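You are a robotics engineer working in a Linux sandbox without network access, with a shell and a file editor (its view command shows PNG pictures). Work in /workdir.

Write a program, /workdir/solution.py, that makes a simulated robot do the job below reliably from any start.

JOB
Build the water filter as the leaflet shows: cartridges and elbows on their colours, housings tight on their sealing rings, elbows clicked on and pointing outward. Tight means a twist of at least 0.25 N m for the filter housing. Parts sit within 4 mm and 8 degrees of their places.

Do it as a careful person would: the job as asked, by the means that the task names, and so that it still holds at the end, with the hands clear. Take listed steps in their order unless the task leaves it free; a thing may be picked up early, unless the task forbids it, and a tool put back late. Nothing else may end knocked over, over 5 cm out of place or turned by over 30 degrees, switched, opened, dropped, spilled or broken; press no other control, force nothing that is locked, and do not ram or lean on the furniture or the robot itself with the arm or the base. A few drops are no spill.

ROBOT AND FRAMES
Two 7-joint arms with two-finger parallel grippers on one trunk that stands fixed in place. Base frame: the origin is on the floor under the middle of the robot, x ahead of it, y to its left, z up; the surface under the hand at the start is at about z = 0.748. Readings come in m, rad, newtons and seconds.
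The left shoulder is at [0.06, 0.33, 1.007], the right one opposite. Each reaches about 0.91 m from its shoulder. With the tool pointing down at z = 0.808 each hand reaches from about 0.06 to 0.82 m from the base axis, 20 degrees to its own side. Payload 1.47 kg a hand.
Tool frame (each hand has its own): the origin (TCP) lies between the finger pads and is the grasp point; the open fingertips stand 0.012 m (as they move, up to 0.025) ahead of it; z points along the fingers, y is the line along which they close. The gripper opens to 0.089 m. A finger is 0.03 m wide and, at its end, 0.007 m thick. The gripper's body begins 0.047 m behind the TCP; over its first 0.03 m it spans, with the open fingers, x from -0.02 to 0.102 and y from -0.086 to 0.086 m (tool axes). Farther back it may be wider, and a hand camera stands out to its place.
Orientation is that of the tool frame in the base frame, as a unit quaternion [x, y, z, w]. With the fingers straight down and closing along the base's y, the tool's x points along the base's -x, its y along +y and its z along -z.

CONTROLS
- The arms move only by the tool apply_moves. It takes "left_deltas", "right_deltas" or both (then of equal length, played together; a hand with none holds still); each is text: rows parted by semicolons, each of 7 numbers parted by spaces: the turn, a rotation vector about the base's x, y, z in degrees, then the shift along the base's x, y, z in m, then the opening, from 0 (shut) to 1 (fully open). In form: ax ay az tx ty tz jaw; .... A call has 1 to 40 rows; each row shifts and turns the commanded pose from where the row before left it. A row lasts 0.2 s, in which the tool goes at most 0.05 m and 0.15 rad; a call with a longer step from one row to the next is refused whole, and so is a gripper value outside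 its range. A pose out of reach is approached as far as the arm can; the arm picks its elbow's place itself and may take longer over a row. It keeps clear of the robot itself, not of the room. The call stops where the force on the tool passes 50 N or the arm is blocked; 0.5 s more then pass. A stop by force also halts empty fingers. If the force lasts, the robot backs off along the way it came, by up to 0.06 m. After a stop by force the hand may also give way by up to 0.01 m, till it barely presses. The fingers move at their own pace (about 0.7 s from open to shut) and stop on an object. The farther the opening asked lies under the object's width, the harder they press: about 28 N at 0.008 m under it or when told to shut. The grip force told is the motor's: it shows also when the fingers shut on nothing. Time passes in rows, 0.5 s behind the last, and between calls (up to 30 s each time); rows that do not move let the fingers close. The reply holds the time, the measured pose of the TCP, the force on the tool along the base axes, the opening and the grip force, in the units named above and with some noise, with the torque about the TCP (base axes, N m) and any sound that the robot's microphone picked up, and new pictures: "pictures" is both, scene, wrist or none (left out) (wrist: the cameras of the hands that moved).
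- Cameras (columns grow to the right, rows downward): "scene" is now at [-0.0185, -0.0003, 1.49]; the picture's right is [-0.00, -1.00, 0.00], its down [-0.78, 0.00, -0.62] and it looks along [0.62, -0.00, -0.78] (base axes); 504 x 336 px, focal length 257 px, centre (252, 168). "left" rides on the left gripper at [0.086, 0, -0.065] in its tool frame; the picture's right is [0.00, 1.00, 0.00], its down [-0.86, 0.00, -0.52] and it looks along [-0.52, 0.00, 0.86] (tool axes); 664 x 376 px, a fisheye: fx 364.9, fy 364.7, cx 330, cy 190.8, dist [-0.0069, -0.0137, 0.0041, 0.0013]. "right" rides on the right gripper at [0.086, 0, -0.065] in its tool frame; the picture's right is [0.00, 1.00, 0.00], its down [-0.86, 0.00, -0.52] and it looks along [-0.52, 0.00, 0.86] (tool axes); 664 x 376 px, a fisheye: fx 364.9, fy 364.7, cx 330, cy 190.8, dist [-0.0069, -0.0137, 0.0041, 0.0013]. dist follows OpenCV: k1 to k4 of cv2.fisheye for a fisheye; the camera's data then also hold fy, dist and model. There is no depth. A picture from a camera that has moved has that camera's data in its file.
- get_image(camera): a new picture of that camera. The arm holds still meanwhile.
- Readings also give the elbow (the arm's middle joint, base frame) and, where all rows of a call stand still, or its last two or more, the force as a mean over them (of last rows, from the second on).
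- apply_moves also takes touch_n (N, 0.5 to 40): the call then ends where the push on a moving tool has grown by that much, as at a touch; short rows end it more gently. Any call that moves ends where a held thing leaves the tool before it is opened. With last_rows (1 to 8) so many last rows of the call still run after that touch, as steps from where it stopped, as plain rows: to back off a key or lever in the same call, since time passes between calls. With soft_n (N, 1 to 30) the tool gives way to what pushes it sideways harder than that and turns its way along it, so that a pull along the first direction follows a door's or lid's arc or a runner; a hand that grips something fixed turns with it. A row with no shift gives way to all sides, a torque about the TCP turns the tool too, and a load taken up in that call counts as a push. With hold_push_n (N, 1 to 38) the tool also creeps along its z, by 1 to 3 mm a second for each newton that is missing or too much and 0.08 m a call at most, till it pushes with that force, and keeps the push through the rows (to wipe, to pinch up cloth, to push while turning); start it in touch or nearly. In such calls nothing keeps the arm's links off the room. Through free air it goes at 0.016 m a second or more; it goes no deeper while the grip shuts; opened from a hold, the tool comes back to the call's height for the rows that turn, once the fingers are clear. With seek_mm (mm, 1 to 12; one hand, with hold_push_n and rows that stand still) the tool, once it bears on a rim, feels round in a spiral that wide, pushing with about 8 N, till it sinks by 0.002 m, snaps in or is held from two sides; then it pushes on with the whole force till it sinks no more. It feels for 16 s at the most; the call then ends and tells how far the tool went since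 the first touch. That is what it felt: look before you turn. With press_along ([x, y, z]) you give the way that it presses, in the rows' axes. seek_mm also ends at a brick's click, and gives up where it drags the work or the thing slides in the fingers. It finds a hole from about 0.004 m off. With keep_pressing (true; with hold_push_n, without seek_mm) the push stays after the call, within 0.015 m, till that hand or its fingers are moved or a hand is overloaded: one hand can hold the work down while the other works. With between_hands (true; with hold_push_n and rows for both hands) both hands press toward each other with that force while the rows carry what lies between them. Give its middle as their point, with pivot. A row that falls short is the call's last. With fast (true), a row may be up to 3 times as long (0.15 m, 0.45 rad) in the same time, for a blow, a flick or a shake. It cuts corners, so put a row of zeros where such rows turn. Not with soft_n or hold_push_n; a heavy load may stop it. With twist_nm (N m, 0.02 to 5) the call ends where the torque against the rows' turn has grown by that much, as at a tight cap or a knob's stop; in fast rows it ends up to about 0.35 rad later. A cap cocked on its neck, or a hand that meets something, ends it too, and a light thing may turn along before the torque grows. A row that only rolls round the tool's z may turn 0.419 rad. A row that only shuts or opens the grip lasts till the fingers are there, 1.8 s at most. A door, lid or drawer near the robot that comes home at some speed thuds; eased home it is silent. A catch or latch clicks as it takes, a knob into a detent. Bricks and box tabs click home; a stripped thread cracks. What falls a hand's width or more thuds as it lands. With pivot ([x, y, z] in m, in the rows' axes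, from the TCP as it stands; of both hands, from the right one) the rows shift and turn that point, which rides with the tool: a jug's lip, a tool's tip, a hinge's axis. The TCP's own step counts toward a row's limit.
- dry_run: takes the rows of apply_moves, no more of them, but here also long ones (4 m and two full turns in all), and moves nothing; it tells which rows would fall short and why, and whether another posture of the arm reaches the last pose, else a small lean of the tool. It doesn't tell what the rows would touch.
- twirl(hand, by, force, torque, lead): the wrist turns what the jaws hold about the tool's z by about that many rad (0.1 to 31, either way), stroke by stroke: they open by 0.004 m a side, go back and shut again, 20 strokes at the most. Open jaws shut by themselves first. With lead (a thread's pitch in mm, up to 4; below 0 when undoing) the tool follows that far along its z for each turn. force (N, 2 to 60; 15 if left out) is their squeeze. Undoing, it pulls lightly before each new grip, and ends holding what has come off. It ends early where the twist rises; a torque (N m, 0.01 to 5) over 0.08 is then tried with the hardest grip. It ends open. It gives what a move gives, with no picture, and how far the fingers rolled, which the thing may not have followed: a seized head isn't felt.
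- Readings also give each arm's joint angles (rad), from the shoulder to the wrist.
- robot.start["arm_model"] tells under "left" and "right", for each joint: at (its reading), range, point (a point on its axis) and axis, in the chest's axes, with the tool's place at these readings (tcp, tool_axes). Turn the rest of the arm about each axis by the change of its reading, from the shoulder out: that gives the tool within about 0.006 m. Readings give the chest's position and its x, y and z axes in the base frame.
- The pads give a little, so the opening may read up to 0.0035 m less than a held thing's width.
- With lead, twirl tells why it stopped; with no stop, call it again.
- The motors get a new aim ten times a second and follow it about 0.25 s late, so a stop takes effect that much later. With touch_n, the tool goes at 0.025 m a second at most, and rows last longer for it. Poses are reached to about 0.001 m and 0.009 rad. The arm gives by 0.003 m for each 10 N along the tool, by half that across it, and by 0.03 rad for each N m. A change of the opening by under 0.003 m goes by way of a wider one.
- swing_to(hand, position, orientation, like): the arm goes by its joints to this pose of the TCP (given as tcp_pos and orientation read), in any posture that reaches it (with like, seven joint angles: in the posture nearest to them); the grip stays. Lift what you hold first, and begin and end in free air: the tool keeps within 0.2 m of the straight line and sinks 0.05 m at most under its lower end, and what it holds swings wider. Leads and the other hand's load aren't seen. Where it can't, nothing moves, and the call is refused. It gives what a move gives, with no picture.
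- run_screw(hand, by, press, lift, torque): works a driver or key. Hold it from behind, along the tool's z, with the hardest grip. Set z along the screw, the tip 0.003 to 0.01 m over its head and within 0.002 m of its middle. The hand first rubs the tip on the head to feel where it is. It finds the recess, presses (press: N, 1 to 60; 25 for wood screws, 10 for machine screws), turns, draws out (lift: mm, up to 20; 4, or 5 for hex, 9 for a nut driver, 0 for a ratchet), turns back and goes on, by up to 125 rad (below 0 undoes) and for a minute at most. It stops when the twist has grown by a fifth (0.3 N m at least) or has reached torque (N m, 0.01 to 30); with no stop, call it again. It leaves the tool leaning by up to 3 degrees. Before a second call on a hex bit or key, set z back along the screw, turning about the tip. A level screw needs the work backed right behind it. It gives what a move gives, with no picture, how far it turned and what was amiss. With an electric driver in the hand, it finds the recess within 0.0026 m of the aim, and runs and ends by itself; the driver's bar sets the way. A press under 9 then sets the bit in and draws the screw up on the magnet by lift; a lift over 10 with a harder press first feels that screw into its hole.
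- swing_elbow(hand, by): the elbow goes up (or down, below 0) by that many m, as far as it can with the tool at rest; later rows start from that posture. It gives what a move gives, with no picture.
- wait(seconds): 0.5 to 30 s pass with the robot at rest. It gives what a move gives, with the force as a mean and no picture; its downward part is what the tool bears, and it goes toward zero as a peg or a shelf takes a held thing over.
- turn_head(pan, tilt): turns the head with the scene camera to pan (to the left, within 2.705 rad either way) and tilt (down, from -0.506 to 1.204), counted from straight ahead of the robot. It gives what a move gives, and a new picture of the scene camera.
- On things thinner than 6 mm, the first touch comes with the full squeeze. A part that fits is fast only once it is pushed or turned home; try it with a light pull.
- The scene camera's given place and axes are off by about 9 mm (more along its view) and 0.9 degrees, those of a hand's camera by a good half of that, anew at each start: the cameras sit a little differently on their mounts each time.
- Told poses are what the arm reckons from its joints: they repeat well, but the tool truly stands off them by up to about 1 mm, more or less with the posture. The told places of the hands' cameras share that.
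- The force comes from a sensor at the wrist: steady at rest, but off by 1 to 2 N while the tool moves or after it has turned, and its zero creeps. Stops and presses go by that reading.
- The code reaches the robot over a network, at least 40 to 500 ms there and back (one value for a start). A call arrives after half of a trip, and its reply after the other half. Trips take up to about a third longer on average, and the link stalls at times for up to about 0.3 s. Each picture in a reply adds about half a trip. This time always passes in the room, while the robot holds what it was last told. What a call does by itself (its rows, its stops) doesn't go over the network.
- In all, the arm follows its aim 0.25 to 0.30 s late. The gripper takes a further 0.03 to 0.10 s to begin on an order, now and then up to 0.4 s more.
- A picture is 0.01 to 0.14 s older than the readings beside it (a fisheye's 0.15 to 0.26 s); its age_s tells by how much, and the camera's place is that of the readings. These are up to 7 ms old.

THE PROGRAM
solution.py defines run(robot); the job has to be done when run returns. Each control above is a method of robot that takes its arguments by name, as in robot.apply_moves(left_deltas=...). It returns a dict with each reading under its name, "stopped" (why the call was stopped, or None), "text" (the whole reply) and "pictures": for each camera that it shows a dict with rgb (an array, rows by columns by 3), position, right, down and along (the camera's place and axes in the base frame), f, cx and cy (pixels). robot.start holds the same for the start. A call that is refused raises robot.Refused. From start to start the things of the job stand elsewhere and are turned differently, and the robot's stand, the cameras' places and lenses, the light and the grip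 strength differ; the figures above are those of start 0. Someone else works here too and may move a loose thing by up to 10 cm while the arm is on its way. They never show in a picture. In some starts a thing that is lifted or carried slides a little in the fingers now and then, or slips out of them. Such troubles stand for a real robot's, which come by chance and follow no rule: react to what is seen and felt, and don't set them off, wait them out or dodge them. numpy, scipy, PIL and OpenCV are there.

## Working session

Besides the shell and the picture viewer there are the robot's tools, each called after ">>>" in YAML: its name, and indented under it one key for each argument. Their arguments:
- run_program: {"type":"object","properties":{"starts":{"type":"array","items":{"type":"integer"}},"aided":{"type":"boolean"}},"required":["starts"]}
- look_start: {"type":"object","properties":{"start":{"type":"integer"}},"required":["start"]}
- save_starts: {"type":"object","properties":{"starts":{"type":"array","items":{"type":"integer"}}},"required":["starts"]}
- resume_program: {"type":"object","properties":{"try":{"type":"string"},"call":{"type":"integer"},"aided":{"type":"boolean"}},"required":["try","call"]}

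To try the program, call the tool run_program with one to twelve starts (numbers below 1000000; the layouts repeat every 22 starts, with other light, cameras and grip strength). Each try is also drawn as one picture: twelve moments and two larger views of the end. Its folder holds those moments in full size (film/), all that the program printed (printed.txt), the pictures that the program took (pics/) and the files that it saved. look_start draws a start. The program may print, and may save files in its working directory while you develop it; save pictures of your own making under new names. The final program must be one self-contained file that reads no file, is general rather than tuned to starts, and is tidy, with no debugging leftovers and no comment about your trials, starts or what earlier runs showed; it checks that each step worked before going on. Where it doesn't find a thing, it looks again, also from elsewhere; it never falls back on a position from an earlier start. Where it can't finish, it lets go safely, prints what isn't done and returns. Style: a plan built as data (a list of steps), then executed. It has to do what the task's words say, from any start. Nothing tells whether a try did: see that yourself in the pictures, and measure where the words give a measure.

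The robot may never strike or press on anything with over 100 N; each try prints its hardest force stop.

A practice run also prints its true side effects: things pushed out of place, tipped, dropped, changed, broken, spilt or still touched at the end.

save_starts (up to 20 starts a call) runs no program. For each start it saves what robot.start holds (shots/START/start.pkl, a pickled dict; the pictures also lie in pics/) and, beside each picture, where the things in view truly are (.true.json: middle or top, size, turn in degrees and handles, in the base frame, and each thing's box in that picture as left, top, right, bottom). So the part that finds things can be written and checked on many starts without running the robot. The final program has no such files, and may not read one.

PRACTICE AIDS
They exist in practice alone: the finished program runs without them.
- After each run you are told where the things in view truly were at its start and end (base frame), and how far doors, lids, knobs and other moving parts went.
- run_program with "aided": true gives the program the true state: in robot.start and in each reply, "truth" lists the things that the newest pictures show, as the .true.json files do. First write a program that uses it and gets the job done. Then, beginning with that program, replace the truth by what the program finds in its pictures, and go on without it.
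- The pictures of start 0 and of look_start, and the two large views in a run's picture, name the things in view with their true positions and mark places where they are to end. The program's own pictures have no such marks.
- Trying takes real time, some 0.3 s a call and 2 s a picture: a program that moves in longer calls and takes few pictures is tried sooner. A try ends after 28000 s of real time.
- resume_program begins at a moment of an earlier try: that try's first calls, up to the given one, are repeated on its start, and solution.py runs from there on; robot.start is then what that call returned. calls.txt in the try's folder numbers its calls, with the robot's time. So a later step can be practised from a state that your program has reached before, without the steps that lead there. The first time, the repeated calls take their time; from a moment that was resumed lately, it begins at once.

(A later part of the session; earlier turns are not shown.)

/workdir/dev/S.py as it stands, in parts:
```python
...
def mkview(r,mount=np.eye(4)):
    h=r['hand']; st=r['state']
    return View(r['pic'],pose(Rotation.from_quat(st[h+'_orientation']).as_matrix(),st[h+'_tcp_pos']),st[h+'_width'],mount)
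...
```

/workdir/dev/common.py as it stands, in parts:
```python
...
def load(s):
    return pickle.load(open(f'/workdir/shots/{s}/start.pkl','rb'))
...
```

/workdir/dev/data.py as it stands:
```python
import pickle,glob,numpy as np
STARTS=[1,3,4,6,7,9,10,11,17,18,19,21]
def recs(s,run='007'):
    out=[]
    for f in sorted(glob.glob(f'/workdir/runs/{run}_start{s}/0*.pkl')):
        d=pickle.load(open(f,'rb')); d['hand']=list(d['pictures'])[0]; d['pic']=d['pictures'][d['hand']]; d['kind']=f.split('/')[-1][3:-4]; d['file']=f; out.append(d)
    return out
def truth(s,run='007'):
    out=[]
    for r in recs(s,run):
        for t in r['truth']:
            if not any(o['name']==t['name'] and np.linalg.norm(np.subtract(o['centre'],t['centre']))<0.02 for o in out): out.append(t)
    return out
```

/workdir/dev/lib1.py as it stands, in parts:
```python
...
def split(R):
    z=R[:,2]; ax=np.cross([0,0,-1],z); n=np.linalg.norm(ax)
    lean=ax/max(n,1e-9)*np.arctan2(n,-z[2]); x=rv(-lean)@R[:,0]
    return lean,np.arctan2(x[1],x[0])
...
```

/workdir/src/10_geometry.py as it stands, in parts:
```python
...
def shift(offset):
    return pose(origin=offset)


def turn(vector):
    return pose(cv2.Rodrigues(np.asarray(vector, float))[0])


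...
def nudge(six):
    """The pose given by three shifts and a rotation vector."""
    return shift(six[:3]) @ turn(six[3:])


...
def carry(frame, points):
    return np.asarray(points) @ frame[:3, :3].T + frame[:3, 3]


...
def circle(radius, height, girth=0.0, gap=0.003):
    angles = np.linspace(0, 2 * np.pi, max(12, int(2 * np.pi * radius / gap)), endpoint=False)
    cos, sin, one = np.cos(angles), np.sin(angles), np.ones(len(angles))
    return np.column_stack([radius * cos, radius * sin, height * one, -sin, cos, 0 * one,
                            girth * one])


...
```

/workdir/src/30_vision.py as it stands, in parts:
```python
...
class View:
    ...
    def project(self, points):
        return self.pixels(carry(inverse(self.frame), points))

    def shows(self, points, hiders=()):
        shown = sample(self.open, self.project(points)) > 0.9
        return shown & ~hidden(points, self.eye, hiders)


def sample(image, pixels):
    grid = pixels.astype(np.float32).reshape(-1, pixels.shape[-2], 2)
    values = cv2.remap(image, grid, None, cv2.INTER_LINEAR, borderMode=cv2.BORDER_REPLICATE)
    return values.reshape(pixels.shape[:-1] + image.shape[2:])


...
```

View /workdir/dev/a.png

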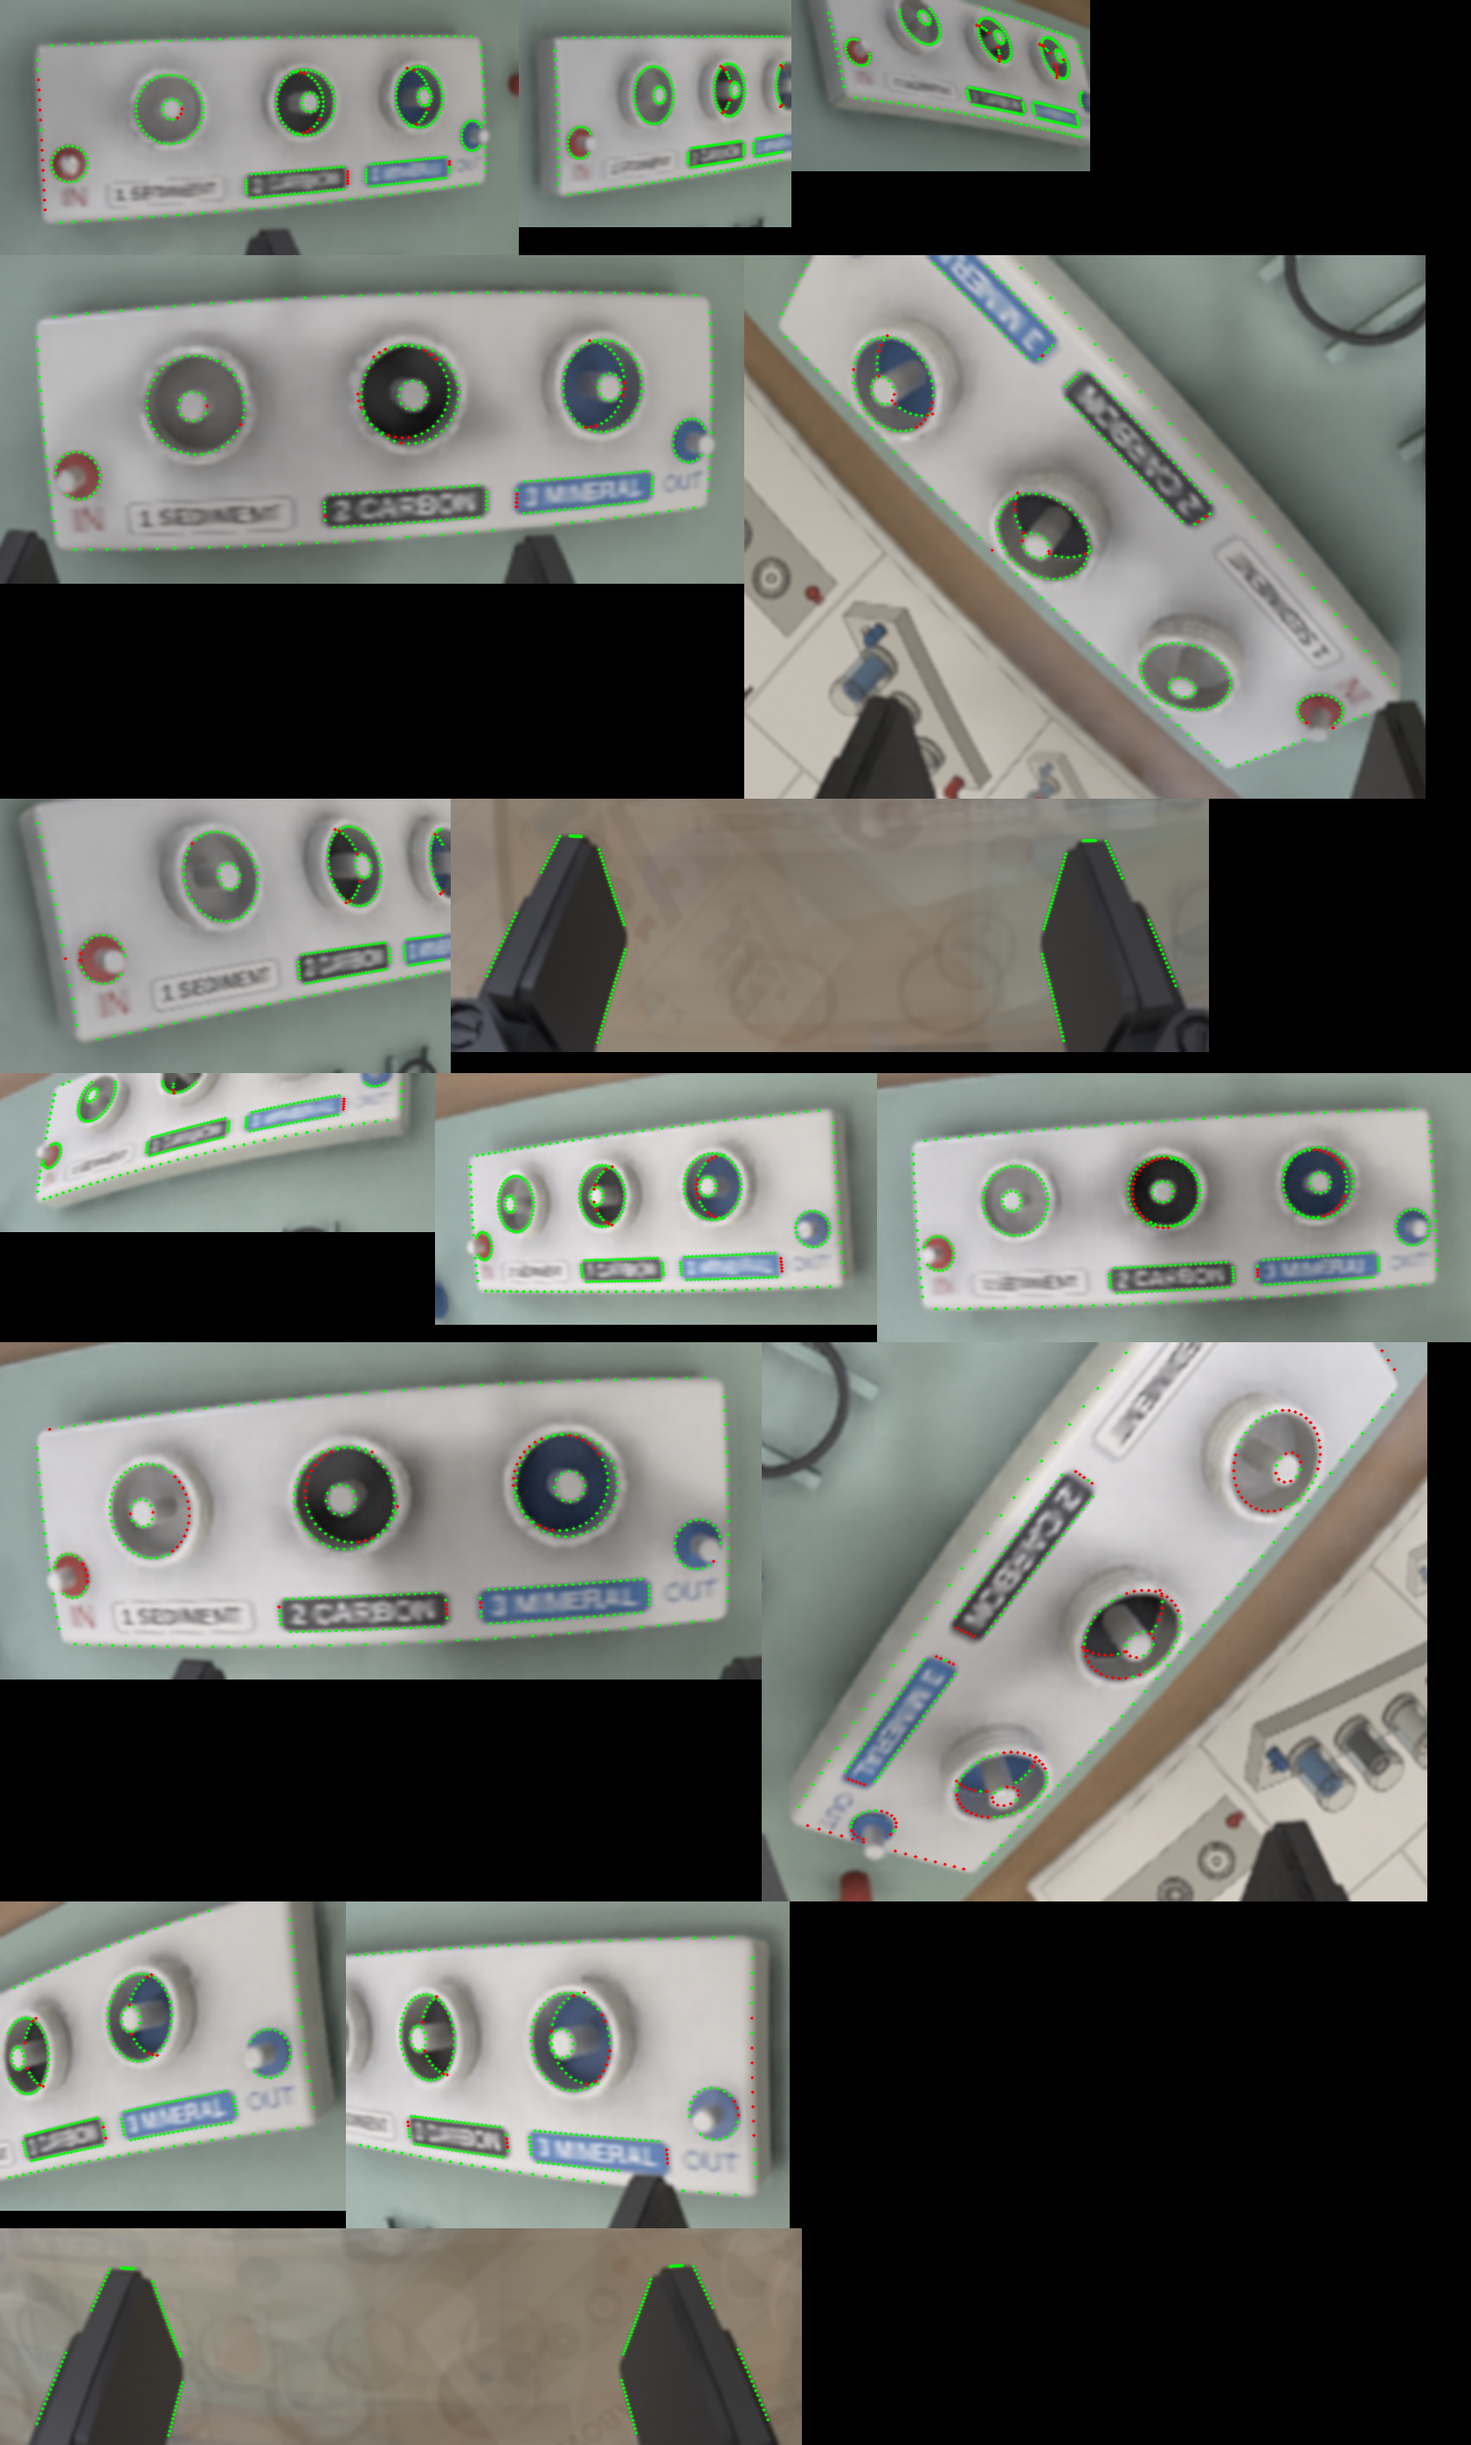

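```bash
cd /workdir/dev
cat > col.py <<'EOF'
from S import *
from data import *
np.set_printoptions(suppress=True,linewidth=200,precision=2)
_,XS=pickle.load(open('fitbase.pkl','rb'))
C={}
for s in STARTS:
    T=truth(s); t=[t for t in T if 'base' in t['name']][0]; B=shift([*t['centre'][:2],0.796])@turn(Z*t['yaw']*DEG)
    bd=[t for t in T if 'board' in t['name']][0]; BD=shift([*bd['centre'][:2],0.76])
    for k,h in enumerate(('left','right')):
        vs=[mkview(r,nudge(XS[s][6*k:6*k+6])) for r in recs(s) if r['hand']==h]
        wp=carry(B,[(u,v,0) for u in(-.13,-.044,.044,.13) for v in(-.01,0.01,.03,.045)])
        ws=[np.median(sample(v.image,v.project(wp))[v.shows(wp)],0) for v in vs if v.shows(wp).sum()>4]
        W=np.median(ws,0); print(s,h,W,np.log(W/W[1]),'sd',np.std([np.log(w/w[1]) for w in ws],0),'lum',np.array([w[1] for w in ws]).round())
        def add(n,P):
            P=np.array(P,float).reshape(-1,3)
            for v in vs:
                ok=v.shows(P)
                C.setdefault(n,[]).extend(np.log((sample(v.image,v.project(P))[ok]/W*200+4)/204))
        for t in T:
            c=np.array(t['centre'])
            if 'cartridge' in t['name'] or 'elbow' in t['name']: add(t['name'],c+[0,0,-0.005])
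            if 'housing' in t['name']: add('cap' if t['tilt']<10 else 'wall',c+[0,0,0.036*(t['tilt']<10)])
        add('board',carry(BD,[(x,y,0) for x in(-.13,-.05,0.1) for y in(-.3,-.22,.22,.3)]))
        add('wood',[(x,y,.748) for x in(.35,.55,.8,.9) for y in(-.45,.55)]+[(.33,y,.748) for y in(-.2,0,.2)])
im=np.full((900,1800,3),128,np.uint8)
cols={'board':(0,255,0),'wood':(0,140,255),'cap':(255,0,255),'wall':(255,255,0),'white':(255,255,255),'black':(0,0,0),'blue':(255,0,0),'red':(0,0,255)}
for n in sorted(C,key=lambda n:-len(C[n])):
    a=np.array(C[n]); f=np.column_stack([a[:,0]-a[:,2],a[:,1]-(a[:,0]+a[:,2])/2,a.mean(1)])
    print(n,len(a),*np.percentile(f,[5,25,50,75,95],axis=0).T)
    for p in f:
        cv2.circle(im,(int(450+p[0]*220),int(300-p[1]*600)),2,cols[n.split()[0]],-1); cv2.circle(im,(int(1350+p[0]*220),int(150-p[2]*250)),2,cols[n.split()[0]],-1)
cv2.imwrite('a.png',im)
EOF
python col.py
```

```text
1 left [124.35 147.77 170.77] [-0.17  0.    0.14] sd [0.01 0.   0.01] lum [120. 150. 111.  91. 148. 148. 153.]
1 right [169.52 187.46 207.62] [-0.1  0.   0.1] sd [0.   0.   0.01] lum [192. 166. 172. 209. 198. 187. 170.]
3 left [148.38 145.93 145.17] [ 0.02  0.   -0.01] sd [0.   0.   0.01] lum [137. 145. 121. 146. 160. 154. 149.]
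3 right [186.68 182.16 179.67] [ 0.02  0.   -0.01] sd [0.   0.   0.01] lum [196. 196. 168. 172. 175. 195. 178. 186.]
4 left [122.97 127.02 130.83] [-0.03  0.    0.03] sd [0.   0.   0.01] lum [128. 100.  82. 130. 127. 124. 137.]
4 right [174.21 177.36 180.03] [-0.02  0.    0.01] sd [0.   0.   0.01] lum [186. 171. 195. 183. 172. 173. 177.]
6 left [166.13 167.68 173.59] [-0.01  0.    0.03] sd [0.   0.   0.01] lum [168. 184. 178. 165. 170. 166. 156.]
6 right [183.25 181.86 187.53] [0.01 0.   0.03] sd [0.   0.   0.01] lum [185. 184. 181. 182. 178. 162. 188.]
7 left [197.47 188.68 172.57] [ 0.05  0.   -0.09] sd [0.   0.   0.01] lum [189. 188. 212. 164. 200. 176.]
7 right [205.27 201.44 194.61] [ 0.02  0.   -0.03] sd [0.01 0.   0.01] lum [220. 229. 190. 194. 191. 208. 194. 215.]
9 left [127.99 123.91 121.88] [ 0.03  0.   -0.02] sd [0.   0.   0.02] lum [124. 139. 118. 118. 141. 152.  99. 108. 130.]
9 right [166.85 164.19 158.47] [ 0.02  0.   -0.04] sd [0.   0.   0.01] lum [161. 161. 183. 182. 162. 170. 164.]
10 left [198.3  203.14 210.81] [-0.02  0.    0.04] sd [0.   0.   0.01] lum [165. 209. 167. 174. 206. 221. 204. 202.]
10 right [233.29 230.19 227.99] [ 0.01  0.   -0.01] sd [0.   0.   0.01] lum [243. 208. 232. 243. 225. 220. 230.]
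11 left [152.16 150.24 144.59] [ 0.01  0.   -0.04] sd [0.   0.   0.01] lum [143. 169. 123. 123. 157. 172. 161. 127.]
11 right [211.66 200.04 189.88] [ 0.06  0.   -0.05] sd [0.01 0.   0.01] lum [226. 198. 202. 190. 190. 193. 227. 202.]
17 left [209.61 206.62 220.22] [0.01 0.   0.06] sd [0.   0.   0.01] lum [207. 190. 207. 194. 219. 228. 206.]
17 right [182.35 178.25 188.26] [0.02 0.   0.05] sd [0.   0.   0.01] lum [190. 188. 148. 154. 156. 169. 164. 194. 202. 208.]
18 left [161.58 164.39 171.69] [-0.02  0.    0.04] sd [0.01 0.   0.01] lum [190. 132. 165. 190. 163. 157.]
18 right [192.71 193.65 199.49] [-0.    0.    0.03] sd [0.01 0.   0.01] lum [176. 188. 194. 162. 194. 207. 211.]
19 left [159.4  152.1  148.48] [ 0.05  0.   -0.02] sd [0.   0.   0.01] lum [171. 127. 162. 179. 122. 142.]
19 right [173.73 166.43 158.63] [ 0.04  0.   -0.05] sd [0.   0.   0.01] lum [167. 162. 157. 157. 171. 166. 173.]
21 left [171.7  171.3  175.79] [0.   0.   0.03] sd [0. 0. 0.] lum [171. 173. 172. 179. 155. 234. 164. 160.]
21 right [219.22 228.75 234.64] [-0.04  0.    0.03] sd [0.   0.   0.01] lum [250. 248. 208. 233. 212. 225. 235. 192.]
board 1477 [-0.17 -0.13 -0.1  -0.06  0.  ] [0.01 0.09 0.1  0.12 0.13] [-0.87 -0.52 -0.36 -0.22  0.06]
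wood 687 [0.22 0.48 0.55 0.6  0.67] [-0.01  0.02  0.03  0.05  0.07] [-1.19 -0.9  -0.69 -0.49 -0.21]
cap 179 [-0.03 -0.    0.01  0.03  0.05] [-0.01  0.    0.01  0.01  0.02] [-0.2  -0.1   0.01  0.09  0.2 ]
red elbow connector 125 [0.04 0.98 1.14 1.27 1.36] [-0.56 -0.49 -0.46 -0.38 -0.02] [-1.75 -1.42 -1.16 -0.84 -0.52]
blue filter cartridge 116 [-1.09 -1.   -0.95 -0.89 -0.76] [-0.05 -0.01  0.02  0.04  0.06] [-1.71 -1.27 -1.16 -0.85 -0.41]
blue elbow connector 114 [-1.11 -1.02 -0.93 -0.84 -0.66] [-0.07 -0.03 -0.01  0.03  0.06] [-1.63 -1.24 -0.95 -0.61 -0.29]
white filter cartridge 113 [-0.05 -0.    0.05  0.08  0.18] [-0.01  0.    0.02  0.04  0.08] [-1.19 -0.69 -0.41 -0.2   0.24]
black filter cartridge 92 [-0.15 -0.1  -0.04  0.02  0.09] [-0.05 -0.03 -0.02  0.01  0.06] [-2.13 -1.96 -1.78 -1.41 -1.06]
wall 78 [-0.17 -0.13 -0.09 -0.06 -0.03] [-0.    0.01  0.02  0.03  0.04] [-1.07 -0.81 -0.67 -0.54 -0.41]
```

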